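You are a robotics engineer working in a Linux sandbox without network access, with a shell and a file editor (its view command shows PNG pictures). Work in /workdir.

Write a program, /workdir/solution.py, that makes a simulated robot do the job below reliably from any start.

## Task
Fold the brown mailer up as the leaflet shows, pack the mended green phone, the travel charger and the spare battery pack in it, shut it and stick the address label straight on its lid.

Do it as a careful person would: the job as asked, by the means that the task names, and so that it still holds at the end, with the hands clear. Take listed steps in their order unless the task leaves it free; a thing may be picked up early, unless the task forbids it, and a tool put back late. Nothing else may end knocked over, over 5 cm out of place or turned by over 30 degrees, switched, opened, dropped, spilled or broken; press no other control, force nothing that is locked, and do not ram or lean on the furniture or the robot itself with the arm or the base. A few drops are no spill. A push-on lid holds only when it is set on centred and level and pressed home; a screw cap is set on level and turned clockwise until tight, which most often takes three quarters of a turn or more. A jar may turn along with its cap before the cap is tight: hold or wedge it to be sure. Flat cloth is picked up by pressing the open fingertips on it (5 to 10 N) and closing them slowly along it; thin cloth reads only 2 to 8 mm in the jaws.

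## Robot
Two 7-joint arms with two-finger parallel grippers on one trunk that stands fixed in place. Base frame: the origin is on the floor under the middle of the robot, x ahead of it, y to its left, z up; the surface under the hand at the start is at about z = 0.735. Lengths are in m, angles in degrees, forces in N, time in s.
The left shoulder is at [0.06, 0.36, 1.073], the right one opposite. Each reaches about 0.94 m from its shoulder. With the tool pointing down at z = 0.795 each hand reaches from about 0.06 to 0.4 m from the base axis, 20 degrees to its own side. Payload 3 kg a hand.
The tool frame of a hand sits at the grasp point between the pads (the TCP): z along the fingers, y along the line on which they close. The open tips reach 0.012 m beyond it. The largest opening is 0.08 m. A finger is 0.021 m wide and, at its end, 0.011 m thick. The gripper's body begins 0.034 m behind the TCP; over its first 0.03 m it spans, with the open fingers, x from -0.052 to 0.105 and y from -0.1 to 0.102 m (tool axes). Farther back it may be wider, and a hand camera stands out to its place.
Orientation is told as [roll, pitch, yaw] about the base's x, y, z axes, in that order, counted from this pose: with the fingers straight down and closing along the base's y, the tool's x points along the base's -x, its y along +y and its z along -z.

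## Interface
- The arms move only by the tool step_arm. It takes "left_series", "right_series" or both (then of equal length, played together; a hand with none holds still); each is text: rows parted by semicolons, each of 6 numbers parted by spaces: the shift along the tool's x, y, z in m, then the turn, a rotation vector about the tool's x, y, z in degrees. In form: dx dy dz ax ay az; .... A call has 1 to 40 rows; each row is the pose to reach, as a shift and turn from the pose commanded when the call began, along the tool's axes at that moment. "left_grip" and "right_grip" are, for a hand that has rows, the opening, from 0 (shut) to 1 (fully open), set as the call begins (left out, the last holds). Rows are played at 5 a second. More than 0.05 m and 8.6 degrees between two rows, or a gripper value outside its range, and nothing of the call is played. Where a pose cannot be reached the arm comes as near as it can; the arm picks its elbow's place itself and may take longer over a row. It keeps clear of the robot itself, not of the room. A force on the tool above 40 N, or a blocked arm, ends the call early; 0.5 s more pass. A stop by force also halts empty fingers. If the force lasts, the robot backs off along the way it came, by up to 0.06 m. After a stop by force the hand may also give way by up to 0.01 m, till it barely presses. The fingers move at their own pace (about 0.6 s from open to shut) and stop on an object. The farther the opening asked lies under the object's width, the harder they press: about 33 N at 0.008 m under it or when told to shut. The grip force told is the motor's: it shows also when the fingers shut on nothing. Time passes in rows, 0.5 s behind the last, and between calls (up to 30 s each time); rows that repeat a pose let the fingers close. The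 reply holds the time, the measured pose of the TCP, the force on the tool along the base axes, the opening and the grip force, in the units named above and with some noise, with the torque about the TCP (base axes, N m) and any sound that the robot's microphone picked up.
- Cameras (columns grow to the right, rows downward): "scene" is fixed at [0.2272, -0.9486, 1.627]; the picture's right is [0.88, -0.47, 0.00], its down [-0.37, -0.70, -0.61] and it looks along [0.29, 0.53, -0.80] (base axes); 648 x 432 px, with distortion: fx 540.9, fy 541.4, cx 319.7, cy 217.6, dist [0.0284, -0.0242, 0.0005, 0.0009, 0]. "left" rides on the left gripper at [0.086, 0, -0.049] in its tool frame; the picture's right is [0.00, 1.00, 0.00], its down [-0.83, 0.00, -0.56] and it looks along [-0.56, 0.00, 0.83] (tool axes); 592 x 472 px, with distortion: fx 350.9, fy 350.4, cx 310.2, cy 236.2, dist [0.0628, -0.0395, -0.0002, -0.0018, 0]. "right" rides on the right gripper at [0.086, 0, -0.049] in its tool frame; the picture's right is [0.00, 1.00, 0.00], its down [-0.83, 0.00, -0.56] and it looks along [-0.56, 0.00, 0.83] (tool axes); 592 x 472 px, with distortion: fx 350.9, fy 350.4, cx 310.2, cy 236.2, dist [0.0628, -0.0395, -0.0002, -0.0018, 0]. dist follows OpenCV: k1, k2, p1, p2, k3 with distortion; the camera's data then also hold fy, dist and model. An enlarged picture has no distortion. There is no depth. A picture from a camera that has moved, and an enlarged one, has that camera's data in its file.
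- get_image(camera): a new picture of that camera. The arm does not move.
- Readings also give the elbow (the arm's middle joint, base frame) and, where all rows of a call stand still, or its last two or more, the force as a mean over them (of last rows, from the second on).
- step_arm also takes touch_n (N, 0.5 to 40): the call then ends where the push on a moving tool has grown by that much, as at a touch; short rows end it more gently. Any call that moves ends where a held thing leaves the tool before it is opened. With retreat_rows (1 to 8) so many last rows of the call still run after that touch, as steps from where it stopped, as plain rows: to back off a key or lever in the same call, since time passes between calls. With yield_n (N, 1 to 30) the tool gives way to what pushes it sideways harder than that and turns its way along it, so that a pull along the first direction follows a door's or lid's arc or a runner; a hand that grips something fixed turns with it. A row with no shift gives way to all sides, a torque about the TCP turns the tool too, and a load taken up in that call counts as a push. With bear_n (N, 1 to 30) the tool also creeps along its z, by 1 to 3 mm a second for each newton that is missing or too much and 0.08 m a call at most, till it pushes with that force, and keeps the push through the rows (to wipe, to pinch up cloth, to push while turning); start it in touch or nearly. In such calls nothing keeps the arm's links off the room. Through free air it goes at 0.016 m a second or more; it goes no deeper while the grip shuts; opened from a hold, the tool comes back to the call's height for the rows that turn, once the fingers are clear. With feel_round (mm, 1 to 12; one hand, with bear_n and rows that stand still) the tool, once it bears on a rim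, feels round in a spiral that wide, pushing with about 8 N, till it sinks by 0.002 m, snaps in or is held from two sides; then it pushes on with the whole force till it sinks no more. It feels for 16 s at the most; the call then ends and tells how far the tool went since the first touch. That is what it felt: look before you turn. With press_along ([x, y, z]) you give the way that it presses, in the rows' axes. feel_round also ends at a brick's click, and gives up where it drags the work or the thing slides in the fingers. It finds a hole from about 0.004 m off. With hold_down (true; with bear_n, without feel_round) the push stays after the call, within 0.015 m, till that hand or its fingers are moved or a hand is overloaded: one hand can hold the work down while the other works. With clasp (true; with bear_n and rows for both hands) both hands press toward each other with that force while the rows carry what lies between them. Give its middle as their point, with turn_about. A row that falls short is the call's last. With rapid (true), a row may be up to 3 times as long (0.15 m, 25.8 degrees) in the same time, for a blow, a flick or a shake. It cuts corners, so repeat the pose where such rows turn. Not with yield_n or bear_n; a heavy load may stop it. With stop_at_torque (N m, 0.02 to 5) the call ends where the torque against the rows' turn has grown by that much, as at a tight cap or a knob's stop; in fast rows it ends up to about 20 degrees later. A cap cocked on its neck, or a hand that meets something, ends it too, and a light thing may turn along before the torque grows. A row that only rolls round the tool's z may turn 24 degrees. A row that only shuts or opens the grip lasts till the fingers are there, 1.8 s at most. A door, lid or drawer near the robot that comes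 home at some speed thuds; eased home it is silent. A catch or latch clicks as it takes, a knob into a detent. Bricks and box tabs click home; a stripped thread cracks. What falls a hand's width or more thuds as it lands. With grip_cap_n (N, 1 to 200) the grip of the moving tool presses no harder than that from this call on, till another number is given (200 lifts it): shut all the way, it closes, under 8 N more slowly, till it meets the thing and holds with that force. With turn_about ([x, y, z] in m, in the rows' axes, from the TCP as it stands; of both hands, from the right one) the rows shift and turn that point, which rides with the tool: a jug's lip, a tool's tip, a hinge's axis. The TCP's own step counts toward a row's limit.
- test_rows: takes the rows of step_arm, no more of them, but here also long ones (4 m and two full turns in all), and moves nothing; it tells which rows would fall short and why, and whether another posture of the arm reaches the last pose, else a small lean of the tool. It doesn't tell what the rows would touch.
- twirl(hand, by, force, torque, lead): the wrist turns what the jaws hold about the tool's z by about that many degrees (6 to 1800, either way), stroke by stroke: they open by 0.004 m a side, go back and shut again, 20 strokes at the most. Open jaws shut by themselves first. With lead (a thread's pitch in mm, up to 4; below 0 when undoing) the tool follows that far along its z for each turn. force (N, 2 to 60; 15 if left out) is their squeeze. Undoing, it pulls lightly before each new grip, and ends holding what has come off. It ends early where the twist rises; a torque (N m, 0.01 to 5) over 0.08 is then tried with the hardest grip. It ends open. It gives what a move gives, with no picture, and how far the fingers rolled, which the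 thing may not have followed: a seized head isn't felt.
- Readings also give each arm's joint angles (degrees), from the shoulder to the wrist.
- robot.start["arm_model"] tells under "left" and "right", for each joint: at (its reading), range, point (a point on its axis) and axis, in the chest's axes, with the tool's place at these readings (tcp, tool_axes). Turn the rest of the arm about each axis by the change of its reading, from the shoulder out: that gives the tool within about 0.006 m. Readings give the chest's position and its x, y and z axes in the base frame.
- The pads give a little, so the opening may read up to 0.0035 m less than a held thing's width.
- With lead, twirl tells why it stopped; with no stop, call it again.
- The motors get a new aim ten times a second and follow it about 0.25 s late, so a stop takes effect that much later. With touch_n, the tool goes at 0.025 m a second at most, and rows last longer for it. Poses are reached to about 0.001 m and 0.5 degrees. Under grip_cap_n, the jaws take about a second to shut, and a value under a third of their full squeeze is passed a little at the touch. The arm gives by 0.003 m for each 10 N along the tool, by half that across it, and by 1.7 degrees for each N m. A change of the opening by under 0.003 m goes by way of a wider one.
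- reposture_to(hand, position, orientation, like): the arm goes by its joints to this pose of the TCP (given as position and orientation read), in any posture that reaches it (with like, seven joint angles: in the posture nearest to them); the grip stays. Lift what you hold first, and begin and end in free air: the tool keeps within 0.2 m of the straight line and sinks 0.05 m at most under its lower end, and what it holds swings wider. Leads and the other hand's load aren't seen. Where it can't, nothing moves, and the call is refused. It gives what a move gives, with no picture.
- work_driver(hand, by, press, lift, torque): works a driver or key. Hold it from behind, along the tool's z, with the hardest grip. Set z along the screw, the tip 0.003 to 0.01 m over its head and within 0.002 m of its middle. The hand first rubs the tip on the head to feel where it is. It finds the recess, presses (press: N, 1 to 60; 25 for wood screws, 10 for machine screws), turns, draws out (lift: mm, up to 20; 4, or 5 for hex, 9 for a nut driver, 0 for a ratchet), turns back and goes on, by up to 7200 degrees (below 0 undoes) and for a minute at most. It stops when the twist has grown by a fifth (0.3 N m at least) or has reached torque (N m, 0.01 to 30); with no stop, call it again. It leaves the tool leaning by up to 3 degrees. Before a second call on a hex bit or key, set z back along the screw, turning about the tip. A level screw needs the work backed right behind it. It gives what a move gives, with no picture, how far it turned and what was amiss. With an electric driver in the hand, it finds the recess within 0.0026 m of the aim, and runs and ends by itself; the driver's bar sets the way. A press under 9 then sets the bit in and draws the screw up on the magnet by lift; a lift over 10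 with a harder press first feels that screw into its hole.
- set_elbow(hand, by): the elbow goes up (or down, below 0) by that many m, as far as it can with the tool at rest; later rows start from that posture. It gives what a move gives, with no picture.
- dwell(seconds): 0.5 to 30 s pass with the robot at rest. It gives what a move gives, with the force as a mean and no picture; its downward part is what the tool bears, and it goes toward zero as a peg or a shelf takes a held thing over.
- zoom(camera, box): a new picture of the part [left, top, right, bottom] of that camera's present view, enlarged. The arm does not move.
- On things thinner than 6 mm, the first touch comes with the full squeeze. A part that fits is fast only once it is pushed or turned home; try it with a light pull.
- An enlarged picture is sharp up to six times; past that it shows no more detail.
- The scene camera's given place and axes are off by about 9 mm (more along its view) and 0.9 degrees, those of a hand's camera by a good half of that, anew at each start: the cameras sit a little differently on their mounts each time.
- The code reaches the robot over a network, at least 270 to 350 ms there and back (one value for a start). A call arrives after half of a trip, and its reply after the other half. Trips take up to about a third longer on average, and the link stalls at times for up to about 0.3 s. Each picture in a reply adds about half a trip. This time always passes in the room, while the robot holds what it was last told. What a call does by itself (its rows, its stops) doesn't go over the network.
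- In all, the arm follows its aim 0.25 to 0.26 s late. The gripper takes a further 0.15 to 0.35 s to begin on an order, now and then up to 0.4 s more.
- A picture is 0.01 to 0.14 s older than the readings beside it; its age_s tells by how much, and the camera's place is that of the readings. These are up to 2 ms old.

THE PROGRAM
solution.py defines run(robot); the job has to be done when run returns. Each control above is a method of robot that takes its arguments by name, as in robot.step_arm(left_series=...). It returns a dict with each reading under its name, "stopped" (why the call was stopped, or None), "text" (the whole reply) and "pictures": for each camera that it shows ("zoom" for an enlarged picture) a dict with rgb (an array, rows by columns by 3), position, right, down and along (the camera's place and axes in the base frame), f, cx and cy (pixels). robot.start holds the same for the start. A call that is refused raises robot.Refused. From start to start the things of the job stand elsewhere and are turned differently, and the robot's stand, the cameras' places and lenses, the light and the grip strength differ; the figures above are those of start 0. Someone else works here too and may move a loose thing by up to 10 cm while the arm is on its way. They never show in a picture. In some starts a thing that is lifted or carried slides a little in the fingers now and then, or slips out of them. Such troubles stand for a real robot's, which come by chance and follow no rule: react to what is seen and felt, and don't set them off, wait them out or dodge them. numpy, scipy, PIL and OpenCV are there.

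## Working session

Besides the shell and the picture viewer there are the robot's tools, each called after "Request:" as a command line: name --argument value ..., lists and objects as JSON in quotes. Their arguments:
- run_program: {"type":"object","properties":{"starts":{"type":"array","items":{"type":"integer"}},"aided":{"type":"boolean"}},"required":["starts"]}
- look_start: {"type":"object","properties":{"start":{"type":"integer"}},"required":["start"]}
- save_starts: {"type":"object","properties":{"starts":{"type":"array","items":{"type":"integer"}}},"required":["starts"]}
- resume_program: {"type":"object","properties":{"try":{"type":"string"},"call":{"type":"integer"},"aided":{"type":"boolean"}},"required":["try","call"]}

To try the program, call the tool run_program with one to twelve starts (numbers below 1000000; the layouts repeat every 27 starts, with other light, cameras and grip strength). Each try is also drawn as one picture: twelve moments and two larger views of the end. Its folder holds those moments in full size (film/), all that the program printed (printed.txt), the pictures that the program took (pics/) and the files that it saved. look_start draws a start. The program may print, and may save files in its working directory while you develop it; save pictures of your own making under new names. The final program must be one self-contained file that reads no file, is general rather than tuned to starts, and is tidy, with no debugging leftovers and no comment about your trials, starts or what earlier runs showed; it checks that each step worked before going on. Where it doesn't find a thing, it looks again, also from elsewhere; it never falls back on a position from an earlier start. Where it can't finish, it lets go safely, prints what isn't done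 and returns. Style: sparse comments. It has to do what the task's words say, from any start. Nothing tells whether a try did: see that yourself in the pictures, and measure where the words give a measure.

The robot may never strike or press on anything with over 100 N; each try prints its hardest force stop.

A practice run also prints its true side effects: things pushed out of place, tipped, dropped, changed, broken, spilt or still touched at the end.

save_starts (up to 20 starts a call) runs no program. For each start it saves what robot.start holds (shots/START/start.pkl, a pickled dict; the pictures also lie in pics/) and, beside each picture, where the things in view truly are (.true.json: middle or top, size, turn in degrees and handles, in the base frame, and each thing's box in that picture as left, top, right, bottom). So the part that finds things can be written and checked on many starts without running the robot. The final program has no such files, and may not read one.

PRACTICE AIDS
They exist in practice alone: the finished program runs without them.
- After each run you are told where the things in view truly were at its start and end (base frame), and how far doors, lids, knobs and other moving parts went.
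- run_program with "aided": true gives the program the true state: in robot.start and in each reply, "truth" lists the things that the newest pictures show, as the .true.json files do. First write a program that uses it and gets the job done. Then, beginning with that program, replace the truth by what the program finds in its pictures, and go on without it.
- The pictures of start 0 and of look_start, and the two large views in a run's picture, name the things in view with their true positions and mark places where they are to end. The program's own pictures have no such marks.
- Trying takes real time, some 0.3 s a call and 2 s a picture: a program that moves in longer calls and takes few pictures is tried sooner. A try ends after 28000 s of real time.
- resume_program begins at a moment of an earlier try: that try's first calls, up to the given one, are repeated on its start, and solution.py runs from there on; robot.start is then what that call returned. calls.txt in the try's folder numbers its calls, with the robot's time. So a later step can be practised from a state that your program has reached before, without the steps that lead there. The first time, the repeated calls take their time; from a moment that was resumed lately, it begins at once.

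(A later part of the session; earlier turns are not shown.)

```bash
cd /workdir; cat dev/fold.py
```

```text
TIP,BACK=12,11
def heading(a): return np.array([cos(a),sin(a),0.])
def lean(d,t,x=None):
    """Tool axes with the wrist leaning by t toward heading d and the camera toward heading x."""
    return rot(heading(d+90),t)@frame(-UP,x=heading(d if x is None else x))
def drop(R,w=0):
    """How far the fingers reach below the TCP."""
    return TIP*-R[2,2]+9*abs(R[2,0])+(w/2+10)*abs(R[2,1])
def against(P,n,R,w=0):
    """The TCP at which a fingertip touches the point P of a face whose outward normal is n."""
    q=np.tanh(6*R.T@n)
    return P-R@[-9*q[0],-(w/2+10)*q[1],TIP]
def vec(*p): return np.array(p,float)
def span(a,b,step): return np.linspace(a,b,int(np.ceil(abs(b-a)/step))+1)
STROKES=dict(back=([-32,15,35,52,90,120,150],(-16,9,24,40,77,77,77),(36,34,33,31,30,30,30),(-4,6,10,11,9,9,9),(46,41,39,37,33,30,38),(14,11,15,24,26,24,21)),
    low=([-30,40,88],(55,30,20),(28,30,32),(0,0,0),(43,42,37),(5,5,7)),
    high=([25,90,120,155],(90,)*4,(10,19,19,19),(0,)*4,(46,32,27,33),(25,27,27,27)))
def ear_pose(g,stroke,e,w=0):
    """The pose that has pushed an ear of side g to the angle e, touching it low so that its wall stays up."""
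    keys=STROKES[stroke]; k=1 if stroke=='back' else -1
    a,t,u,r,z=[np.interp(e,keys[0],v) for v in keys[1:]]
    R=Rz(-a)@rot(X,-u)@lean(0,t); Q=rot(X,-k*6); H=vec(90,k*51.3,0)
    along=Q@vec(cos(e),-k*sin(e),0); n=Q@vec(sin(e),k*cos(e),0)
    tip=np.array([(x,y,TIP) for x in(-9,9) for y in((w/2,w/2+10) if w else(-10,10))])*[1,np.sign(heading(90-a)@R[:,1]),1]@R.T
    p=np.linalg.solve([n,along,UP],[n@H+1.5-(tip@n).min(),along@(H-tip.mean(0))+r,z-tip[:,2].min()])
    return p*[g,1,1],R*np.outer([g,1,1],[1,g,1])
class Job:
    def __init__(s,robot):
        s.b=Bot(robot); s.sc=robot.start['pictures'].get('scene') if 'pictures' in robot.start else None
        if s.sc is None: s.sc=s.b.pic('scene',show=False)
        s.A={}; s.c=None; s.top=150
    def place(s,c,M): s.c,s.M=s.b.ref=np.array(c,float),M
    def T(s,p,R): return s.c+s.M@p,s.M@R
    def at(s,h): return s.M.T@(s.b.pose(h)[0]-s.c)
    def aim(s,h): return s.M.T@(s.b.cmd[h][0]-s.c),s.M.T@s.b.cmd[h][1]
    def F(s,h): return s.M.T@s.b.force(h)
    def via(s,h,poses,**kw): return s.b.via(h,[s.T(p,R) for p,R in poses],**kw)
    def go(s,h,p,R=None,**kw): return s.via(h,[(p,s.aim(h)[1] if R is None else R)],**kw)
    def shift(s,h,d,**kw): return s.b.shift(h,s.M@d,**kw)
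    def touch(s,h,d,*a): return s.b.touch(h,s.M@d,*a)
    def rise(s,h):
        p=s.aim(h)[0]
        if p[2]<s.top-5: s.go(h,vec(p[0],p[1],s.top))
    def fly(s,h,p,R,*ahead,grip=None,then=()):
        s.rise(h)
        s.b.fly(h,[s.T(*w) for w in((vec(p[0],p[1],max(p[2],s.top)),R),(p,R))+ahead]+list(then))
        if p[2]<s.top: s.go(h,p,R,grip=grip)
    def rep(s,tag,*pts,half=60,fit=False):
        seen={}
        for P in pts:
            u,v=project(s.sc,s.c+s.M@vec(*P)); hh=half*2/3
            u=np.clip(u,half,648-half); v=np.clip(v,hh,432-hh)
            s.b.pic('scene',[u-half,v-hh,u+half,v+hh],show=False); seen.update(s.b.truth)
        new={short(k):t['now'] for k,t in seen.items() if 'now' in t}; m=seen.get('brown mailer')
        if fit and m: s.place(*blank_pose(list(seen.values())))
        print('>>',tag,' '.join('%s=%.0f'%kv for kv in sorted(new.items()) if abs(kv[1])>2.9 and not(kv[0] in('RFE','RBE') and -14<kv[1]<0)),m and (m['centre'],m['yaw'],m['tilt']))
        if m and not fit and not getattr(s,'free',0) and(norm(vec(*m['centre'])[:2]*1000-s.c[:2])>7 or m['tilt']>5): raise Trouble('box moved')
    def hold(s,h,p,R,force=30,grip=70):
        b=s.b; p=vec(*p)
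        s.go(h,p+UP*(drop(R,grip)+9),R,grip=grip,hold=1)
        b.touch(h,-UP*16)
        down=[float(v) for v in -R.T@UP]
        b.shift(h,0,hold=4,bear_n=force*.8,hold_down=True,press_along=down)
        side=b.force(h)*[1,1,0]
        b.shift(h,side/2.4,step=.7,hold=3,bear_n=force,hold_down=True,press_along=down)
    def let_go(s,h,up=15):
        b=s.b; b.sync(h); b.shift(h,UP*(up+22),step=14); b.sync(h)
    def level(s,h,z,tol=.5):
        for i in range(3):
            d=z-s.at(h)[2]
            if abs(d)<tol: break
            s.shift(h,UP*d*.8,hold=2,step=2)
    def pry(s,h,H,U,L,R,ang,push,shrink=0):
        """Lifts a flat panel's edge by friction. H: a point of its hinge, U: outward, L: its length."""
        P=lambda u,z:H+(u+BACK)*U+(z+TIP)*UP
        for attempt in range(3):
            s.via(h,[(P(L+7,25),R),(P(L+6,5),R),(P(L+6,2.5),R)],grip=0,hold=3)
            s.level(h,TIP-.3)
            for i in range(2):
                s.touch(h,-U*((s.at(h)-P(L-6,0))@U),2.5,1)
                if (s.at(h)-P(L,0))@U<3.5: break
            s.level(h,TIP-.8)
            for i in range(5):
                d=push-s.F(h)@U
                if d<.15*push: break
                s.shift(h,-U*min(d/2.6,3),step=1,hold=2)
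            p0=s.aim(h)[0]; off=U*((s.at(h)-P(L,0))@U+.5)
            arc=lambda a:U*((L-shrink*a/ang)*cos(a)-L)+UP*(L-shrink*a/ang)*sin(a)
            s.via(h,[(p0+arc(a),R) for a in 57/L*np.array([.6,1.5,2.7,4,5.5])],hold=1)
            s.via(h,[(p0+arc(a),R) for a in span(420/L,ang,130/L)],hold=2)
            held=s.F(h)@U>1 or abs(H[0])>100
            s.rep('pried %s'%held,H+U*L*.4+UP*20)
            s.via(h,[(P(0,0)+off+U*(L*cos(a)+1+(ang-a)*.3)+UP*(L*sin(a)+1),R) for a in span(ang*.9,ang*.1,500/L)])
            if held: return off
        raise Trouble('panel would not lift')
    def crease(s,h,pose,k,goal):
        """Presses a long wall over, till the fingertip's place tells that it lies at the goal angle."""
        a=goal-6
        s.via(h,[pose(v) for v in span(132,a,2)],hold=2)
        for i in range(5):
            R=s.M.T@s.b.pose(h)[1]; tip=s.at(h)+R[:,2]*TIP
            edge=max((tip+R[:,j]*d for j,w in((0,10),(1,10.5)) for d in(-w,w)),key=lambda p:-k*p[1])
            now=181.6-np.degrees(np.arctan2(edge[2],51.3-k*edge[1])); print('   wall %.1f'%now)
            if now>goal-.8 or norm(s.F(h))>32: break
            a+=min(goal-now,4); s.via(h,[pose(a)],step=1.5,hold=2)
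    def front_wall(s):
        h,g='left','right'; H=vec(55,-51.3,0); U=-Y; L=60.4; s.A['FW']=None
        R=lean(0,0); RH=lean(122,28)
        s.fly(h,H+U*80+UP*150,R,(H+U*80,R),(H-U*30+UP*40,R)); s.fly(g,vec(-38,20,150),RH,(vec(-38,20,15),RH)); s.hold(g,(-38,20,0),RH)
        off=s.pry(h,H,U,L,R,42,11)
        s.let_go(g); s.hold(g,(-45,150,0),RH)
        P=lambda u,z:H+off+(u+BACK)*U+(z+TIP)*UP
        def arc(a):
            if a<=90: return P(L*cos(a)+1.5*sin(a)-np.interp(a,[15,30,60,90],[1,3,1,0]),L*sin(a)-np.interp(a,[15,45,90],[9,10,10]))
            r=np.interp(a,[90,120],[50,55]); return P(r*cos(a)+1.5*sin(a),r*sin(a)-1.5*cos(a))
        s.via(h,[(arc(15)+U*6,R)]+[(arc(a),R) for a in span(15,130,4)])
        s.crease(h,lambda a:(arc(a),R),-1,151); s.rep('FW bent',(0,-30,20))
        s.b.sync(h)
        s.via(h,[(arc(a),R) for a in span(135,80,12)]+[(arc(80)+UP*40,R)])
        s.let_go(g,100); s.A['FW']=83
    def pinch(s,h,p,R,w=40,up=45):
        s.via(h,[(p-R[:,2]*up,R),(p,R)],grip=w,hold=1)
        s.shift(h,UP*0,grip=0,hold=4)
        if not 0.5<s.b.width(h)<14: raise Trouble('nothing between the fingers')
    def release(s,h,w=40,up=45):
        s.shift(h,UP*0,grip=w,hold=3); s.shift(h,-s.aim(h)[1][:,2]*up)
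    def carried(s,p,R,c,yaw):
        c=np.r_[c,s.c[2]]; y0=rotvec(s.M)[2]; turn=(yaw-y0+160)%360-160
        n=int(max(abs(turn)/4,norm(c-s.c)/12))+1
        return [(s.c+(c-s.c)*k+Rz(y0+turn*k)@p,Rz(y0+turn*k)@R) for k in np.linspace(0,1,n+1)]
    def carry(s,h,c,yaw):
        s.b.via(h,s.carried(*s.aim(h),c,yaw)[1:],hold=1); s.place(np.r_[c,s.c[2]],Rz(yaw))
    def back_wall(s):
        h,g='right','left'; H=vec(-15,51.3,0); U=Y; L=215.7; s.A['BW']=None
        R=lean(0,0,0); RH=lean(-58,28)
        s.via(g,[(vec(48,135,130),RH)]); s.hold(g,(48,135,0),RH)
        s.fly(h,vec(-42,285,150),R,(vec(-42,285,10),R),(vec(-15,285,20),lean(90,30)))
        s.pry(h,vec(-42,212.2,0),U,54.8,R,52,11); s.rep('flap rest',(0,200,20))
        s.shift(h,vec(0,15,10))
        RH=lean(-25,28); s.let_go(g,30); s.go(g,vec(170,0,60),RH); s.hold(g,(170,0,0),RH,grip=60)
        def pose(a):
            t=np.interp(a,[3,10,25,45,77,90,105,150],[28,32,40,50,57,48,32,10]); R=lean(90,t)
            r=np.interp(a,[5,15,30,45,60,77,90,105,120,150],[L-12,L-16,L-18,L-24,L-38,165,120,56,54,55])
            along=U*cos(a)+UP*sin(a); out=U*sin(a)-UP*cos(a)
            return H+along*r+out*1.5-R@vec(-10,0,TIP),R
        p,R=pose(4); p[2]=drop(R)+4.5
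        s.via(h,[(p+U*24+UP*10,R),(p+U*22+UP*2,R),(p+U*18,R),(p+U*9,R),(p,R)]+[pose(a) for a in span(5.5,20,1.5)]); s.rep('BW 20',(0,130,20),half=90)
        s.via(h,[pose(a) for a in span(22,77,3)]); s.rep('BW 77',(0,70,80))
        s.via(h,[pose(a) for a in span(78,105,2)]); s.rep('BW 105',(0,30,80))
        s.via(h,[pose(a) for a in span(108,130,3)])
        s.crease(h,pose,1,151); s.rep('BW bent',(0,0,20))
        s.b.sync(h)
        s.via(h,[pose(a) for a in span(135,105,6)]+[(pose(105)[0]+U*d,lean(90,32)) for d in(10,20,35,60)])
        s.top=290; s.A.update(BW=88,L=2,TF=26); s.rep('BW rest',(0,30,60),half=90)
    def turn_box(s,h,x,c,yaw,cam=180):
        R=lean(-90,5,cam); p=vec(x,-51.3,0)+R[:,2]*-48; Ra=lean(-90,20,cam); way=[(p+vec(0,-22,40),Ra),(p+vec(0,-5,14),lean(-90,12,cam))]
        s.fly(h,p+vec(0,-45,70),Ra,then=s.carried(p,R,c,yaw)[::6],grip=40); s.via(h,way); s.pinch(h,p,R,up=0); s.carry(h,c,yaw)
        s.shift(h,UP*0,grip=40,hold=3); s.via(h,way[::-1]+[(p+vec(0,-55,80),Ra)])
    def ears(s,g):
        h='right'; k='LR'[g>0]; s.A[k+'BE']=None
        W=60 if g<0 else 46; back=lambda e,w=W:ear_pose(g,'back',e,w); low=lambda e:ear_pose(g,'low',e); high=lambda e:ear_pose(g,'high',e)
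        p,R=back(-27,76)
        s.fly(h,p+vec(g*70,0,60),R,(p,R),back(50),back(150),low(0),high(150),(vec(g*235,-22,12),high(150)[1]),grip=76)
        s.via(h,[(p+vec(g*35,0,8),R),(p+vec(g*10,0,2),R),(p,R)]); s.rep('back ear start',(g*90,30,30),half=45)
        s.via(h,[back(e,76) for e in span(-27,2,6)]); s.via(h,[back(e) for e in span(10,156,6)],grip=W,hold=1,soft=True); s.rep('back ear bent',(g*90,30,30),half=45)
        p,R=back(85)
        s.via(h,[back(e) for e in span(145,85,12)]+[(p-R[:,2]*45,R),(vec(g*135,-95,100),low(-30)[1])]); s.rep('back ear rest',(g*70,50,30),half=45)
        s.A[k+'BE']=85; s.A[k+'FE']=None
        p,R=low(-30)
        s.via(h,[(p+vec(g*15,-10,50),R)],grip=0,hold=2)
        s.via(h,[(p+vec(0,-3,8),R),(p,R)]+[low(e) for e in span(-30,82,7)]); s.rep('front ear 88',(g*90,-30,30),half=45)
        p,R=high(25)
        s.via(h,[low(e) for e in (70,50,30)]+[(p+vec(g*12,-8,8),R),(p,R)]); s.rep('front ear between',(g*90,-30,30),half=45)
        s.via(h,[high(e) for e in span(25,100,7)],hold=1); s.rep('front ear 100',(g*90,-30,30),half=45)
        s.via(h,[high(e) for e in span(105,155,7)],hold=1); s.rep('front ear bent',(g*90,-30,30),half=45)
        s.via(h,[high(e) for e in span(145,90,12)]+[(high(90)[0]+vec(g*15,0,d),R) for d in(0,55)]); s.rep('front ear rest',(g*90,-30,30),(g*70,50,30),half=45)
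        s.A[k+'FE']=85
    def walls(s,tag): s.rep(tag,(0,0,30),half=45)
    def square_up(s,g):
        h='right'; R=lean(-90,18 if g<0 else 8); x=g*50; s.A['FW']=s.A['BW']=None
        s.via(h,[(vec(g*130,-100,70),R),(vec(x,-100,52),R),(vec(x,-80,56),R),(vec(x,-63,56),R)],hold=1); s.walls('FW pushed')
        s.via(h,[(vec(x,-70,56),R),(vec(x,-85,60),R),(vec(x,-85,260),R),(vec(x,125,260),R),(vec(x,125,200),R),(vec(x,70,202),R),(vec(x,45,202),R),(vec(x,25,202),R)],hold=1); s.walls('BW pushed')
        s.via(h,[(vec(x,35,205),R),(vec(x,50,215),R),(vec(x,60,260),R),(vec(g*230,-20,260),R)]); s.walls('squared')
        s.A.update(FW=87,BW=87)
    def side(s,g):
        k='LR'[g>0]; s.A[k+'OW']=None
        h='right'; U=X*g; H=vec(g*93.2,-10,0); L=126.2; R=lean(0,0,-90); tilt=20 if g<0 else 4; R1=lean(-90,tilt); s.b.sounds=''
        s.go(h,vec(g*236,-24,80),R); s.walls('ears done')
        off=s.pry(h,vec(g*158,-24,0),U,61.4,R,48,9); s.shift(h,vec(g*10,0,20)); s.rep('side pried',(g*150,0,10),half=45)
        if g<0: s.square_up(g)
        P=lambda u,z,w=0:H+off+(u+BACK+w/2)*U+(z+TIP)*UP
        def arc(k):
            ow,curl,d,low,out,fwd=[np.interp(k,[0,10,20,30,40,50],v) for v in((0,0,24,50,74,92),(13,35,35,35,32,28),(0,0,0,3,16,24),(9,9,9,7,0,0),(10,16,26,26,12,0),(0,0,0,4,14,20))]
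            a=ow+curl; E=H+off+U*(63*cos(ow)+(63-d)*cos(a)+d/16*sin(a))+UP*(63*sin(ow)+(63-d)*sin(a)-d/16*cos(a))
            Q=rot(Y,g*out)@lean(-90,fwd*tilt/20)
            return E+rot(Y,g*out)@(U*BACK+UP*(TIP-low)),Q
        p,Q=arc(0)
        s.via(h,[(p+U*10+UP*45,Q),(p+U*9+UP*8,Q),(p+U*7+UP*1,Q)]+[arc(k) for k in span(0,20,1.2)]); s.rep('side 24',(g*150,0,30))
        s.via(h,[arc(k) for k in span(21,50,1.2)]); s.rep('side up',(g*90,0,50)); s.walls('')
        R=R1
        def over(f,w):
            u=-3.3-40*sin(f)+5.5*cos(f); z=61+40*cos(f)+5.5*sin(f)
            return P(u,z,w)
        s.via(h,[(over(f,0),R) for f in span(30,45,5)]); s.rep('side 45',(g*90,0,50)); s.walls('')
        for w in(20,40,60): s.go(h,over(45,w),grip=w,hold=1)
        s.via(h,[(over(f,60),R) for f in span(50,95,5)]); s.rep('side 95',(g*90,0,50)); s.walls('')
        mid=lambda w,z:H+off*.5+U*(2.3-w/2)+UP*(z+TIP)
        for w,z in((52,53),(44,45),(44,33),(34,31)): s.go(h,mid(w,z),grip=w,hold=1,step=4,soft=True)
        s.rep('side rolled',(g*90,0,30),half=45)
    def lock(s,g):
        h='right'; k='LR'[g>0]; tilt=20 if g<0 else 4; R=lean(-90,tilt); s.b.sounds=''
        mid=lambda w,z:vec(g*(95.5-w/2),-10,z+TIP)
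        seat=63.6-34*cos(tilt)+21*sin(tilt)
        for attempt in range(4):
            for i in range(3):
                if not s.go(h,mid(11,seat-6),grip=0,hold=5,step=4,soft=True,grip_cap_n=200)['stopped']: break
            s.go(h,mid(11,seat-23),step=2,hold=2,soft=True,grip_cap_n=(10,13,8,11)[attempt]); s.rep('side pressed',(g*90,0,30),half=45)
            if not s.b.last['stopped'] and s.F(h)[2]<31: s.shift(h,UP*max(-4,(s.F(h)[2]-34)/3.1),step=1,hold=2,soft=True); s.rep('side pressed',(g*90,0,30),half=45)
            s.go(h,mid(11,seat-15),grip=15,hold=2,step=4,soft=True,grip_cap_n=200)
            s.go(h,mid(11,seat-25),step=2,soft=True,touch_n=24); s.rep('side home',(g*90,0,30),half=45)
            if s.b.heard('click'): break
        else: raise Trouble('no click')
        s.shift(h,-R[:,2]*80); s.rep('side rest',(g*90,0,30),half=45)
        s.A.update({k+'OW':90,k+'WT':90,k+'IW':90})
    def lid_back(s):
        h='right'; R=lean(-90,12); s.A['L']=None
        P=lambda a:(vec(55,51.3+94*sin(a)-1.5,61+94*cos(a))-R@vec(-9,0,TIP),R)
        s.via(h,[(vec(75,-30,170),R),P(-8)]+[P(a) for a in span(0,80,5)],grip=0,hold=2); s.rep('lid back',(0,60,80))
        s.via(h,[P(a) for a in span(70,20,10)]+[(vec(75,40,220),R)]); s.rep('lid rest',(0,60,80)); s.A['L']=-36; s.top=240
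    def put(s,c,yaw,w,low,p,Rs):
        """Takes the thing at c across the axis at heading yaw and sets it down in the box."""
        h='right'; b=s.b; c=vec(c[0],c[1],c[2]+TIP+low); up=vec(c[0],c[1],s.c[2]+170); best=None
        for cam,R,bonus in Rs:
            Rp=lean(0,0,yaw+cam); pw,Rw=s.T(p,R); over=vec(pw[0],pw[1],up[2]); d=(rotvec(Rw@Rp.T)[2]+180)%360-180
            for turn in (d,d-360*np.sign(d)):
                if abs(turn)>290: continue
                way=[(up+(over-up)*k,Rz(turn*k)@Rp) for k in np.linspace(0,1,int(abs(turn)/40)+3)]+[(over,Rw),(pw+UP*22,Rw)]
                path=[(up,Rp),(c,Rp)]+way; f=b.posture(h,path)
                if f and(best is None or f[0][0]+bonus-abs(turn)/60>best[0]): best=f[0][0]+bonus-abs(turn)/60,path,pw
        score,path,pw=best; s.rise(h); b.fly(h,path)
        b.go(h,c+UP*30,grip=w+26,hold=1); b.exact(h,c)
        b.shift(h,0,grip=0,hold=4)
        if abs(b.width(h)-w)>5: raise Trouble('missed')
        b.shift(h,UP*40,hold=4); print('   weight',b.force(h))
        b.via(h,path[2:],step=30,hold=3); b.shift(h,s.M@((p-s.at(h))*[1,1,0]),hold=1)
        b.shift(h,-UP*(b.pose(h)[0]-pw)[2],step=4,hold=2,soft=True); s.rep('set down',(0,0,20),half=45)
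        b.shift(h,0,grip=w+7,hold=3); b.shift(h,-s.b.cmd[h][1][:,2]*70+UP*20); s.rep('let go',(0,0,20),half=45)
    def lid_frame(s,tilt): return vec(0,51.3+61*cos(s.A['BW']),61*sin(s.A['BW'])),rot(X,tilt)
    def fork(s,g,tilt,angle,back=0):
        H,Q=s.lid_frame(tilt); d=90-90*g-g*angle; R=rot(X,max(tilt,tilt*.3))@lean(d,40,d)
        return H+Q@(vec(g*82,0,59)+heading(d)*35)-R[:,2]*back,R
    def straddle(s,g,tilt,u,v):
        H,Q=s.lid_frame(tilt); R=Q@lean(90-90*g,82,270-90*g)
        return H+Q@vec(g*(82-u),v,56)-R[:,2]*TIP,R
    def wings(s):
        T=8; rest=s.A['BW']-90+s.A['L']; s.A['L']=None
        for g,h in((1,'right'),(-1,'left')):
            t=rest if g>0 else T
            s.fly(h,*s.fork(g,t,0,70),s.fork(g,T,0),s.fork(g,T,40),s.fork(g,T,80),grip=60)
            s.via(h,[s.fork(g,t,0,70),s.fork(g,t,0)],grip=60,hold=1); s.shift(h,UP*0,grip=16 if g>0 else 6,hold=3,loose=True)
            if g>0:
                s.via(h,[s.fork(g,a,0) for a in span(t,T,5)],hold=1,loose=True); s.shift(h,UP*0,grip=0,hold=3,loose=True)
            s.rep('wing held',(0,50,110),half=70,fit=True)
        for g,h in((-1,'left'),(1,'right')):
            s.via(h,[s.fork(g,T,a) for a in span(0,80,6)],grip=6,hold=2,loose=True); s.rep('wing turned',(g*82,50,110),half=50)
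            s.via(h,[s.fork(g,T,a) for a in span(74,36,6)],loose=True)
            s.via(h,[s.fork(g,T,36),s.fork(g,T,36,45)],grip=24,loose=True); s.rep('wing free',(g*82,50,110),half=50)
            s.via(h,[s.fork(g,T,10,130)]); p,R=s.straddle(g,T,-130,0)
            s.b.fly(h,[s.T(*w) for w in((p+UP*50,R),s.straddle(g,T,-52,5),s.straddle(g,T,28,-2))])
            s.via(h,[s.straddle(g,T,-75,0),s.straddle(g,T,-52,5)],grip=30,hold=1)
            s.via(h,[s.straddle(g,T,u,v) for u,v in((-35,3),(-10,-9),(10,-11),(28,-11))],step=6,hold=1,loose=True); s.rep('wing pushed',(g*82,50,110),half=50)
            s.go(h,*s.straddle(g,T,28,-2),grip=0,grip_cap_n=12,step=2,hold=4,loose=True); s.rep('wing squeezed',(g*82,50,110),half=50)
        s.unsqueeze('right',1,T)
    def unsqueeze(s,h,g,T):
        s.go(h,*s.straddle(g,T,28,-11),grip=34,grip_cap_n=200,hold=2,loose=True)
        s.via(h,[s.straddle(g,T,-10,-11),s.straddle(g,T,-60,0)],step=12,loose=True); s.rep('wing rest',(g*82,50,110),half=50)
    def corner(s,tilt,deep,cam,x=25):
        H,Q=s.lid_frame(tilt); R=Q@rot(X,-36)@lean(0,0,cam)
        return H+Q@vec(x,0,100)+R[:,2]*(deep-TIP),R
    def shut(s):
        h='right'; T=8; W=40; cam=0; D=25
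        s.shift(h,vec(30,-20,60)); s.top=270; s.rep('before flap',(0,0,50),half=90,fit=True); print(s.b.truth.get('leaflet'))
        s.fly(h,*s.corner(T,-60,cam),s.corner(T,D,cam),s.corner(66,D,cam),(vec(25,-20,75),lean(90,10,cam)),grip=W)
        s.via(h,[s.corner(T,-35,cam)],grip=W); s.via(h,[s.corner(T,D,cam)],step=5,hold=2,loose=True); s.rep('flap folded',(0,30,130),half=70)
        s.unsqueeze('left',-1,T); s.shift('left',vec(-30,0,60))
        for a,e in((T,24),(24,45),(45,66)):
            s.via(h,[s.corner(t,D,cam) for t in span(a,e,2)],hold=1,loose=True); s.rep('lid %d'%e,(0,0,80),half=60)
        def press(tilt):
            H,Q=s.lid_frame(tilt); R=rot(X,np.interp(tilt,[66,78,90],[30,0,-5]))@lean(0,0,cam)
            return H+Q@vec(25,1.5,69)-R@vec(0,W/2*np.sign(R[1,1]),TIP),R
        s.via(h,[press(t) for t in span(67,80,1.5)],hold=1,loose=True); s.rep('lid 80',(0,0,60),half=50)
        s.via(h,[press(t) for t in span(82,96,2)],hold=2,soft=True,touch_n=15); s.rep('lid 90',(0,0,60),half=50)
        s.shift(h,UP*60,step=15); s.rep('lid rest',(0,0,60),half=50)
    def take_label(s,L,yaw):
        h='left'; b=s.b; F=heading(yaw); R=frame(F*cos(42)-UP*sin(42),x=np.cross(UP,F)); P=lambda d,z:(L+F*(d-40)+UP*z,R)
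        b.fly(h,[P(-50,60),P(0,8),P(-35,100),s.T(*s.label_pose(0,90)),s.T(*s.label_pose(1))])
        b.go(h,*P(-25,8),grip=34); b.exact(h,*P(1,7)); b.shift(h,0,grip=0,hold=5,soft=True)
        b.via(h,[P(-7,21),P(-30,62)],step=4,loose=True); b.via(h,[P(-35,100)],loose=True)
    def label_pose(s,k,up=0):
        R=frame(Y*cos(42)-UP*sin(42),x=-X); span_,high=[np.interp(k,[0,.25,.5,.75,1],v) for v in((49,57,63,67,68),(50,39,28,18,10))]
        return vec(20,41-span_,62+high+up)-R[:,2]*TIP,R
    def lay_label(s):
        h,g='left','right'; RG=lean(0,50,0); tip=lambda z:vec(32,27,62+z+drop(RG,0))-RG[:,2]*TIP*[1,1,0]
        s.via(h,[s.label_pose(0,90),s.label_pose(0,12)],step=25,loose=True); p,R=s.label_pose(0,6); s.b.exact(h,*s.T(p,R)); s.rep('label over',(20,0,70),half=50); print(s.b.truth.get('address label'))
        for k in(0,.25,.5,.75,1):
            s.via(h,[s.label_pose(k)],step=3,hold=1,loose=True); s.rep('label %.2f'%k,(20,0,70),half=50); print(s.b.truth.get('address label'))
        s.b.fly(g,[s.T(tip(0)+vec(120,0,100),RG),s.T(tip(0),RG)])
        s.via(g,[(tip(25)+X*30,RG),(tip(6),RG)],grip=0,hold=1); s.shift(g,-UP*10,step=2,hold=2); s.rep('label pinned',(20,0,70),half=50)
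        p,R=s.label_pose(1)
        s.go(h,p+R[:,1]*np.sign(R[2,1])*4,grip=9,hold=2,loose=True); s.rep('label open',(20,0,70),half=50)
        s.shift(h,-Y*14+UP*2,step=2,loose=True); s.rep('label left',(20,0,70),half=50)
        s.shift(h,-Y*20+UP*6,step=3,loose=True); s.rep('label left',(20,0,70),half=50); print(s.b.truth.get('address label'))
        s.shift(h,vec(-120,-20,120))
        s.shift(g,UP*30,step=10); R=lean(0,0,-90)
        s.go(g,vec(20,31,100),R,grip=22)
        s.via(g,[(vec(20,y,62+TIP+dz+.045*(y-50)),R) for y in(30,10,-10,-29) for dz in(6,0,-3,-3,6)],step=8); s.shift(g,UP*60); s.rep('label pressed',(20,0,70),half=50); print(s.b.truth.get('address label'))
```

```bash
cd /workdir; cat dev/e22.py dev/e23.py dev/e24.py; cat dev/arm.py dev/model.py; cat dry.py m.py tmp/t1.py tmp/lib.py; ls runs | tail -14
```

```text
ITEMS={'mended green phone':[(558,-632,735),1],'travel charger':[(399,-657,735),134],'spare battery pack':[(644,-739,735),92]}
def put(s,name,*a):
    for i in range(3):
        zoom_at(s.b,'scene',s.sc,vec(*ITEMS[name][0]),60)
        if name in s.b.truth: t=s.b.truth[name]; ITEMS[name]=[(t['centre'][0]*1000,t['centre'][1]*1000,735),t['yaw']]
        c,yaw=ITEMS[name]
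        try: return s.put(vec(*c)-heading(yaw+90)*8*('charger' in name),yaw,*a)
        except Trouble as e: print(e); s.b.shift('right',vec(0,-60,150))
def run(robot):
    j=s=Job(robot); h='right'; s.top=290; b=s.b; s.A.update(FW=83,BW=83,LOW=90,LWT=85,LIW=95,ROW=90,RWT=85,RIW=95,LFE=90,LBE=90,RFE=90,RBE=90,TF=20)
    if robot.start['time']<1:
        j.place(vec(612,-305,738.5),Rz(-90)); j.fly('right',vec(90,-10,130),lean(-90,4)); j.fly('left',vec(-91,-41,130),lean(198,34,198))
    else: j.place(vec(540,-280,738.5),Rz(0)); j.rep('resumed',(0,0,20),half=130,fit=True)
    def s0():
        RH=j.aim("left")[1]; b.sync("left"); b.shift("left",0,hold=4,bear_n=30,hold_down=True,press_along=[float(v) for v in -RH.T@UP])
        s.lid_back(); s.let_go('left',60); b.go('left',vec(400,100,1000),R0)
    def s1():
        R=lean(0,0,-90)
        if FROM<1: put(s,'spare battery pack',44,6,vec(27,0,31),[(90,R,0),(-90,R,0)])
        put(s,'travel charger',36,7,vec(-23,0,31),[(90,R,0),(-90,R,4)])
    def s2():
        put(s,'mended green phone',48,2,vec(0,4,44),[(c,lean(-90,15,k),0) for c in(90,-90) for k in(0,)])
    s.free=1
    steps=[s0,s1,s2,s.wings,s.shut]
    if FROM>0: s.A['L']=-36; s.top=240
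    for i in range(FROM,len(steps)):
        j.step=i; print('>> STEP',i,'at time',j.b.last['time']); j.rep('',(0,0,20),half=90,fit=True); steps[i]()
def run(robot):
    j=Job(robot)
    def s0():
        j.front_wall(); j.rep('FW rest',(0,0,20),half=90,fit=True)
        j.b.shift('right',vec(0,-120,50))
        j.pinch('left',vec(28,-54,47),lean(0,0)); j.carry('left',(550,-240),160); j.release('left')
    def s1():
        j.back_wall()
        j.let_go('left',60); j.b.go('left',vec(400,50,1000),R0)
        j.shift('right',vec(0,40,30))
    def s2():
        j.turn_box('right',-35,(530,-310),90); j.rep('turned',(0,0,20),half=90,fit=True)
        RH=lean(0,30,180)
        j.fly('left',vec(168,0,120),RH); j.hold('left',(168,0,0),RH,grip=60)
    def s3(): j.ears(-1)
    def s4(): j.side(-1)
    def s4b(): j.lock(-1)
    def s7b(): j.lock(1)
    def s8():
        j.let_go('left',30); j.shift('left',vec(-90,0,40)); j.turn_box('right',40,(480,-330),-90,0); j.rep('moved',(0,0,20),half=90,fit=True)
        j.shift('right',vec(60,0,0)); RH=lean(198,34,198); j.go('left',vec(-120,-50,130),RH); j.hold('left',(-91,-41,63),RH,grip=0)
    def s9():
        h='right'; R=lean(-90,15,-90); P=lambda a:against(vec(50,51.3+70*sin(a)-1.5,61+70*cos(a)),vec(0,-cos(a),sin(a)),R)
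        j.A.update(L=None); j.via(h,[(vec(50,-30,135),R),(P(-5),R)],grip=0)
        for a in range(0,80,15): j.via(h,[(P(v),R) for v in span(a,a+15,4)],hold=2); j.rep('lid',(0,60,80),half=70)
        j.via(h,[(P(v),R) for v in span(85,0,8)],hold=2); j.rep('lid',(0,60,80),half=70)
    def s5():
        j.let_go('left',60); j.b.go('left',vec(400,100,1000),R0)
        j.turn_box('right',0+30,(610,-305),-90,0); j.rep('turned',(0,0,20),half=90,fit=True)
        j.shift('right',vec(120,0,0))
    def s5b():
        RH=lean(198,34,198)
        j.fly('left',vec(-120,-50,130),RH); j.hold('left',(-91,-41,63),RH,grip=0)
    def s6(): j.ears(1)
    def s7(): j.side(1)
    steps=[s0,s1,s2,s3,s4,s4b,s5,s5b,s6,s7,s7b,s8,s9]
    if robot.start['time']<1: j.place(*blank_pose(robot.start['truth'])); k=0
    else: k=FROM; j.place(vec(540,-280,738.5),Rz(0)); j.rep('resumed',(0,0,20),half=130,fit=True)
    if k>0: j.A['FW']=83
    if k>5: j.A.update(LOW=90,LWT=90,LIW=90,LFE=90,LBE=90)
    if k>1: j.top=290; j.A.update(BW=87,TF=26)
    if k in(3,4,5,8,9,10,12): RH=j.aim("left")[1]; j.b.sync("left"); j.b.shift("left",0,hold=4,bear_n=30,hold_down=True,press_along=[float(v) for v in -RH.T@UP])
    for i in range(k,len(steps)):
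        j.step=i; print('>> STEP',i,'at time',j.b.last['time']); j.rep('',(0,0,20),half=90,fit=True); steps[i]()
def run(robot):
    j=s=Job(robot); b=s.b; s.top=150; s.free=1; s.A.update(FW=83,BW=88,L=95,LOW=90,ROW=90,LWT=90,RWT=90,LIW=90,RIW=90,TF=88,LLW=93,RLW=93,LFE=90,RFE=90,LBE=90,RBE=90)
    j.place(vec(627,-318,738.5),Rz(-90.6))
    if robot.start['time']<1: j.fly('right',vec(25,-28,130),lean(0,0,0))
    b.go('right',vec(560,-560,1000)); b.shift('left',UP*80)
    s.take_label(vec(466,21,810.3),-5); s.lay_label()
    b.fly('right',[(vec(600,-330,980),rpy2R([0,34,0]))]); b.pic('right')
def skew(a): return np.array([[0,-a[2],a[1]],[a[2],0,-a[0]],[-a[1],a[0],0]])
HAND_BALLS=np.array([(0,y,-52,19) for y in np.linspace(-84,84,9)]+[(0,y*.93,-78,26 if abs(y)>50 else 32) for y in np.linspace(-84,84,9)]
    +[(0,0,-115,46),(0,0,-140,46),(0,0,-170,46),(0,-62,-120,28),(0,62,-120,28),(92,0,-58,22),(68,0,-75,12),(48,0,-90,12),(-40,0,-52,22),(-40,0,-66,22)])
class Chain:
    def __init__(s,model,chest):
        s.at=np.array(model['at']);s.lim=np.array(model['range'])
        s.pt=(np.array(model['point'])+chest)*1000;s.ax=np.array([unit(a) for a in model['axis']])
        s.p=(np.array(model['tcp'])+chest)*1000;s.R=np.array(model['tool_axes']).T
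        s.K=[skew(a) for a in s.ax];s.KK=[k@k for k in s.K]
    def fk(s,q):
        R=np.eye(3);t=np.zeros(3);P=np.empty((7,3));A=np.empty((7,3))
        for i,d in enumerate(np.radians(q-s.at)):
            P[i]=R@s.pt[i]+t;A[i]=R@s.ax[i]
            R=R@(np.eye(3)+np.sin(d)*s.K[i]+(1-np.cos(d))*s.KK[i]);t=P[i]-R@s.pt[i]
        return R@s.p+t,R@s.R,P,A
    def ik(s,p,R,q,n=40,out=None):
        q=np.array(q,float);lo=s.lim[:,0]+2;hi=s.lim[:,1]-2
        for i in range(n):
            pp,RR,P,A=s.fk(q)
            e=np.r_[p-pp,300*np.radians(rotvec(R@RR.T))]
            J=np.vstack([np.cross(A,pp-P).T,300*A.T])
            if out is not None:
                side=unit(np.cross(UP,P[4]-P[0]))*np.sign(P[0,1])
                e=np.r_[e,.3*(sin(out)*norm(np.cross(unit(P[4]-P[0]),P[3]-P[0]))-side@(P[3]-P[0]))]
                J=np.vstack([J,.3*np.r_[np.cross(A[:3],P[3]-P[:3])@side,0,0,0,0]])
            if norm(e)<.2: break
            d=J.T@np.linalg.solve(J@J.T+100*np.eye(len(e)),e)
            stuck=((q<=lo)&(d<0))|((q>=hi)&(d>0))
            if stuck.any():
                J[:,stuck]=0;d=J.T@np.linalg.solve(J@J.T+100*np.eye(len(e)),e)
            d=np.degrees(d);d*=min(1,15/np.abs(d).max())
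            q=np.clip(q+d,lo,hi)
        return q,norm(e[:6])
    def balls(s,q):
        p,R,P,A=s.fk(q)
        w=P[5];z=R[:,2];k=p-z*207
        ex=[(w,55),(k,50),(k-z*35,50),((w+k)/2,50)]
        up=-A[4] if A[4]@(w-P[3])>0 else A[4]
        side=-A[5]*np.sign(P[0,1])
        ex+=[(w+side*75,55),(w+side*82+up*70,42),(w+side*68+up*140,42),(w-side*15,52)]
        ex+=[(w+up*d,60) for d in(200,260,320)]+[(P[3]+A[3]*d,62) for d in(-60,0,60)]
        return np.vstack([np.c_[p+HAND_BALLS[:,:3]@R.T,HAND_BALLS[:,3]],[np.r_[a,r] for a,r in ex]])
def gap(a,b): return (np.linalg.norm(a[:,None,:3]-b[None,:,:3],axis=2)-a[:,None,3]-b[None,:,3]).min()
def _panels():
    P={'B':(None,None,None,[(-93.2,-51.3),(93.2,-51.3),(93.2,51.3),(-93.2,51.3)])}
    P['FW']=('B',(0,-51.3),(-1,0),[(-89.8,-51.3),(-89.8,-111.7),(-10.5,-111.7),(-8,-104.5),(0,-101.2),(8,-104.5),(10.5,-111.7),(89.8,-111.7),(89.8,-51.3)])
    P['BW']=('B',(0,51.3),(1,0),[(89.8,51.3),(89.8,112.2),(-89.8,112.2),(-89.8,51.3)])
    P['L']=('BW',(0,112.2),(1,0),[(82.4,112.2),(82.4,212.2),(-82.4,212.2),(-82.4,112.2)])
    P['TF']=('L',(0,212.2),(1,0),[(77.2,212.2),(77.2,245),(75,254),(69,262),(62,265.6),(54,267),(-54,267),(-62,265.6),(-69,262),(-75,254),(-77.2,245),(-77.2,212.2)])
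    for n,g in(('L',-1),('R',1)):
        m=lambda pts:[(g*x,y) for x,y in pts]
        ear=[(90,55),(133,55),(136.8,58.5),(136.8,94.7),(111.5,108.7),(90,109.8)]
        P[n+'FE']=('FW',(g*90,0),(0,-g),m([(x,-y) for x,y in ear]))
        P[n+'BE']=('BW',(g*90,0),(0,-g),m(ear))
        P[n+'OW']=('B',(g*93.2,0),(0,-g),m([(93.2,-51.3),(99,-52.8),(154.4,-52.8),(154.4,52.8),(99,52.8),(93.2,51.3)]))
        P[n+'WT']=(n+'OW',(g*154.4,0),(0,-g),m([(154.4,-48.7),(161.1,-48.7),(161.1,48.7),(154.4,48.7)]))
        P[n+'IW']=(n+'WT',(g*161.1,0),(0,-g),m([(161.1,-48.7),(219.4,-45.6),(219.4,45.6),(161.1,48.7)]))
        P[n+'LW']=('L',(g*82,0),(0,-g),m([(82,115),(91,117),(103,123),(115,133.5),(125,145),(133.7,156.7),(133.7,186.7),(82,204.4)]))
    return P
PANELS=_panels()
def panel_frames(ang):
    F={}
    for k,(par,piv,ax,pts) in PANELS.items():
        if par is None: F[k]=(np.eye(3),np.zeros(3));continue
        R,t=F[par];Q=rot([*ax,0],ang.get(k,0));p=np.array([*piv,0.])
        F[k]=(R@Q,t+R@(p-Q@p))
    return F
def panel_cloud(ang,step=4):
    out={}
    for k,(R,t) in panel_frames(ang).items():
        pts=np.array(PANELS[k][3],np.float32);lo=pts.min(0);hi=pts.max(0)
        G=[(x,y) for x in np.arange(lo[0],hi[0],step) for y in np.arange(lo[1],hi[1],step) if cv2.pointPolygonTest(pts,(float(x),float(y)),False)>0]
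        for a,b in zip(pts,np.roll(pts,1,0)): G+=list(np.linspace(a,b,int(np.linalg.norm(a-b)/step*2)+2))
        G=np.array(G);out[k]=np.c_[G,np.zeros(len(G))]@R.T+t
    return out
def box_dist(q,lo,hi):
    d=np.maximum(np.array(lo)-q,q-np.array(hi));return np.linalg.norm(np.maximum(d,0),axis=1)+np.minimum(d.max(1),0)
def hand_dist(p,R,w,pts):
    """mm, same frame; distances to fingers, body, camera"""
    q=(pts-p)@R;f=np.c_[q[:,0],np.abs(q[:,1])-w/2,q[:,2]]
    fin=np.minimum(box_dist(f,(-10.5,0,-8),(10.5,11.5,12)),box_dist(f-np.c_[0*f[:,0],np.clip((-8-f[:,2])*.55,0,15),0*f[:,0]],(-10.5,0,-34),(10.5,11.5,-8)))
    body=np.minimum(box_dist(q,(-21,-102,-60),(21,102,-34)),box_dist(q,(-32,-102,-100),(32,102,-55)))
    body=np.minimum(body,box_dist(q,(-46,-90,-200),(46,46,-100)))
    body=np.minimum(body,box_dist(q,(-52,-18,-77),(-20,18,-40)))
    cam=np.minimum(box_dist((q-[93,0,-59])@rot([0,1,0],-34),(-13,-13,-13),(13,13,13)),box_dist((q-[55,0,-85])@rot([0,1,0],-34),(-40,-7,-5),(40,7,5)))
    return fin.min(),body.min(),cam.min()
"""kinematic dry run of solution.py: python3 dry.py START"""
import sys,pickle,json,os,numpy as np
os.chdir('/workdir/tmp')
G={};exec(open('/workdir/solution.py').read(),G)
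K=int(os.environ.get('K',0));S=int(sys.argv[1]);st=pickle.load(open('/workdir/shots/%d/start.pkl'%S,'rb'))
t=json.load(open('/workdir/shots/%d/pics/000_scene.true.json'%S));st['truth']=t if isinstance(t,list) else t['things']
class Mock:
    class Refused(Exception): pass
    def __init__(s):
        s.start=st;s.F=[0,0,0];s._n=1;s.t=0;s.ch={h:G['Chain'](st['arm_model'][h],np.array(st['chest position'])) for h in G['HANDS']}
        s.q={h:np.array(st[h+'_joint angles']) for h in s.ch};s.w={h:.08 for h in s.ch}
        s.p={h:(np.array(st[h+'_position'])*1000,G['rpy2R'](st[h+'_orientation'])) for h in s.ch};s.ming=999
    def reply(s,text='',stopped=None):
        s._n+=1;r={'time':s.t,'text':text,'stopped':stopped}
        for h in s.ch: r.update({h+'_position':s.p[h][0]/1000,h+'_orientation':G['R2rpy'](s.p[h][1]),h+'_force':s.F,h+'_torque':[0,0,0],h+'_gripper_width':max(s.w[h],.002),h+'_gripper_force':0,h+'_joint angles':s.q[h]})
        return r
    def step_arm(s,**k):
        rows={h:[np.array(r.split(),float) for r in k[h+'_series'].split(';')] for h in s.ch if h+'_series' in k};p0=dict(s.p);txt='';stop=None
        n=len(list(rows.values())[0]);assert n<=40
        if 'touch_n' in k: n=max(1,n*2//3);stop='touch';txt='as much as was asked'
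        for h in rows:
            if h+'_grip' in k: s.w[h]=k[h+'_grip']*.08;assert 0<=s.w[h]<=.08
        bad=0;g=999
        for i in range(n):
            for h,v in rows.items():
                new=(p0[h][0]+p0[h][1]@v[i][:3]*1000,p0[h][1]@G['Rot'].from_rotvec(v[i][3:],degrees=True).as_matrix())
                d=G['rotvec'](s.p[h][1].T@new[1])
                assert G['norm'](new[0]-s.p[h][0])<=50.01 and G['norm'](d)<=(8.6 if G['norm'](d[:2])>.01 else 24),'row too long'
                s.p[h]=new;s.q[h],e=s.ch[h].ik(*new,s.q[h],n=12);bad=max(bad,e)
            for h in rows: s.check(h,*s.p[h],s.q[h])
            a,b=[s.ch[h].balls(s.q[h]) for h in s.ch];D=np.linalg.norm(a[:,None,:3]-b[None,:,:3],axis=2)-a[:,None,3]-b[None,:,3]
            if D.min()<g: g=D.min();ij=np.unravel_index(D.argmin(),D.shape);pair=(int(ij[0]),int(ij[1]),JOB[0].M.T@(a[ij[0],:3]-JOB[0].c),JOB[0].M.T@(b[ij[1],:3]-JOB[0].c))
        s.ming=min(s.ming,g)
        if (bad>2 or g<45) and getattr(JOB[0],'step',0)>=K: print('!! call',s._n+1,list(rows),'ik %.0f gap %.0f'%(bad,g),*[s.q[h].round().astype(int) for h in rows],*(pair if g<45 else ()))
        s.t+=n*.2+1;return s.reply(txt,stop)
    def reposture_to(s,hand,position,orientation,like=None):
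        for w in G['interp'](s.p[hand],(np.array(position)*1000,G['rpy2R'](orientation)),30,20): s.check(hand,*w)
        s.q[hand]=np.array(like);s.p[hand]=(np.array(position)*1000,G['rpy2R'](orientation));s.t+=3;return s.reply()
    worst={};cl={}
    def check(s,h,p,R,q=None):
        if not JOB or getattr(JOB[0],'step',0)<K or JOB[0].c is None or getattr(JOB[0],'carrying',0): return
        j=JOB[0];key=repr(sorted(j.A.items()))
        if key not in s.cl:
            def ok(k): return k is None or (j.A.get(k,0) is not None and ok(G['PANELS'][k][0]))
            s.cl[key]={k:v for k,v in G['panel_cloud']({k:v or 0 for k,v in j.A.items()},6).items() if ok(k)}
        p,R=j.M.T@(p-j.c),j.M.T@R
        if p[2]>330: return
        for k,v in s.cl[key].items():
            f,b,c=G['hand_dist'](p,R,s.w[h]*1000,v)
            if np.abs(v[:,2]).max()<1: f=9
            arm=99
            if q is not None and np.abs(v[:,2]).max()>100:
                B=s.ch[h].balls(q)[len(G['HAND_BALLS']):];arm=(np.linalg.norm((v@j.M.T+j.c)[:,None]-B[None,:,:3],axis=2)-B[:,3]).min()
            if np.abs(v[:,2]).max()<1: c+=3
            for nm,x,lim in(('finger',f,0),('body',b,5),('cam',c,7),('arm',arm,15)):
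                kk=(s._n+1,h,k,nm)
                if x<lim and x<s.worst.get(kk,(99,))[0]: s.worst[kk]=(x,p)
    def dwell(s,seconds): s.t+=seconds;return s.reply()
    def get_image(s,camera,box=None):
        r=s.reply();r['pictures']={camera:st['pictures'][camera]};T=[dict(x) for x in st['truth']]
        names={x['name'] for x in T}
        for k in('front wall','back wall','lid','tuck flap'):
            if 'brown mailer '+k not in names and len(sys.argv)>2: T.append({'name':'brown mailer '+k,'now':0})
        for x in T:
            if 'now' in x and len(sys.argv)>2: x['now']=float(sys.argv[2])
        r['truth']=T;return r
    zoom=get_image
if 'Job' in G: G['Job'].F=lambda s,h:np.array([20.,20.,20.])*np.sign(s.at(h)+1e-3)
if 'Job' in G: G['Job'].rep=lambda s,*a,**k:None
G['Bot'].heard=lambda s,w:True
G['Bot'].width=lambda s,h:type('W',(float,),{'__sub__':lambda a,b:0.})(max(2,s.last[h+'_gripper_width']*1000))
JOB=[]
if 'Job' in G:
    _i=G['Job'].__init__
    def init(s,r): _i(s,r);JOB.append(s)
    G['Job'].__init__=init
    _c=G['Job'].carry
    def carry(s,*a,**k):
        s.carrying=1;r=_c(s,*a,**k);s.carrying=0;return r
    G['Job'].carry=carry
m=Mock();G['run'](m);seen={}
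for k,v in m.worst.items(): seen.setdefault(k[1:],[]).append('#%d:%.0f'%(k[0],v[0]))
[print('  near',*k,*v) for k,v in seen.items()];print('dry ok gap %.0f'%m.ming,m._n,'calls',round(m.t),'s')
import sys,glob,cv2,numpy as np,os
d=sorted(glob.glob('/workdir/runs/*_*'))[-1]
a=sys.argv[1:]
if a and a[0].startswith('r'): d=glob.glob('/workdir/runs/%s_*'%a[0][1:].zfill(3))[0]; a=a[1:]
fs=[f for f in sorted(glob.glob(d+'/pics/*.png')) if not os.path.basename(f).startswith('000')]
if a:
    sel=[]
    for x in a:
        if ':' in x:
            q=[int(v) if v else None for v in x.split(':')]; sel+=fs[slice(*q)]
        else: sel.append(fs[int(x)])
    fs=sel
n=len(fs);cols=1 if n==1 else 2 if n<=4 else 3 if n<=9 else 4;w={1:640,2:600,3:440,4:350}[cols];h=int(w*.72)
ims=[]
for f in fs:
    im=cv2.imread(f);k=min(w/im.shape[1],h/im.shape[0]);im=cv2.resize(im,None,fx=k,fy=k,interpolation=cv2.INTER_AREA)
    o=np.zeros((h,w,3),np.uint8);o[:im.shape[0],:im.shape[1]]=im[:h,:w];cv2.putText(o,os.path.basename(f)[:-4],(3,16),0,.55,(0,255,255),2);ims.append(o)
while len(ims)%cols: ims.append(ims[0]*0)
cv2.imwrite('/workdir/tmp/m.png',np.vstack([np.hstack(ims[i:i+cols]) for i in range(0,len(ims),cols)]));print(d,n)
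import pickle,sys,numpy as np
G={};exec(open('/workdir/solution.py').read(),G);globals().update({k:v for k,v in G.items() if k not in('print','__builtins__')})
st=pickle.load(open('/workdir/shots/7/start.pkl','rb'))
class R_: start=st
j=Job(R_); s=j; s.A['BW']=83; rng=np.random.default_rng(0)
def follow(h,path,n=14):
    ch=j.b.chain[h]; out=[]; path=[j.T(*w) for w in path]
    fine=[path[0]]+[w for a,b in zip(path,path[1:]) for w in interp(a,b,60,15)]
    for i in range(n):
        q,e=ch.ik(*path[0],rng.uniform(ch.lim[:,0],ch.lim[:,1])*.6+.4*np.array([42 if h=='left' else -10,12,0,110,0,58,-45]),n=60)
        if e>1: continue
        r=q;worst=0;room=99;low=999
        for w in fine:
            r,e=ch.ik(*w,r,n=10);worst=max(worst,e);m=np.minimum(r-ch.lim[:,0],ch.lim[:,1]-r)
            if m.min()<room: room=m.min();k=m.argmin()+1
            B=ch.balls(r)[27:];low=min(low,(B[:,2]-B[:,3]).min()-735)
        out.append((round(worst),-round(room),k,round(low),q.round().astype(int),r.round().astype(int)))
    return sorted(out,key=lambda o:o[:2])[:2]
if __name__=='__main__':
  for c,yaw in(((612,-305),-90),((560,-290),-90),((560,-290),-120),((560,-290),-60)):
    j.place(vec(*c,738.5),Rz(yaw));T=8;print(c,yaw)
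    for g,h in((-1,'left'),(1,'right')):
        for nm,path in(('fork',[s.fork(g,-43 if g>0 else T,0,70),s.fork(g,T,0),s.fork(g,T,40),s.fork(g,T,80)]),('strad',[s.straddle(g,T,-70,0),s.straddle(g,T,28,0)])):
            for o in follow(h,path)[:1]: print(' ',h,nm,*o)
import pickle,sys
exec(open('/workdir/dev/core.py').read().replace("def print(*a):","def _p(*a):"))
for f in('arm','armdata','model'): exec(open('/workdir/dev/%s.py'%f).read())
CH={h:Chain(ARM[h],np.array([0,0,1.073])) for h in HANDS}
075_start7
076_start7
077_start7
078_start7
079_start7
080_start7
081_start7
082_start7
083_start7
084_start7
085_start7
086_start7
087_start7
088_start7
```

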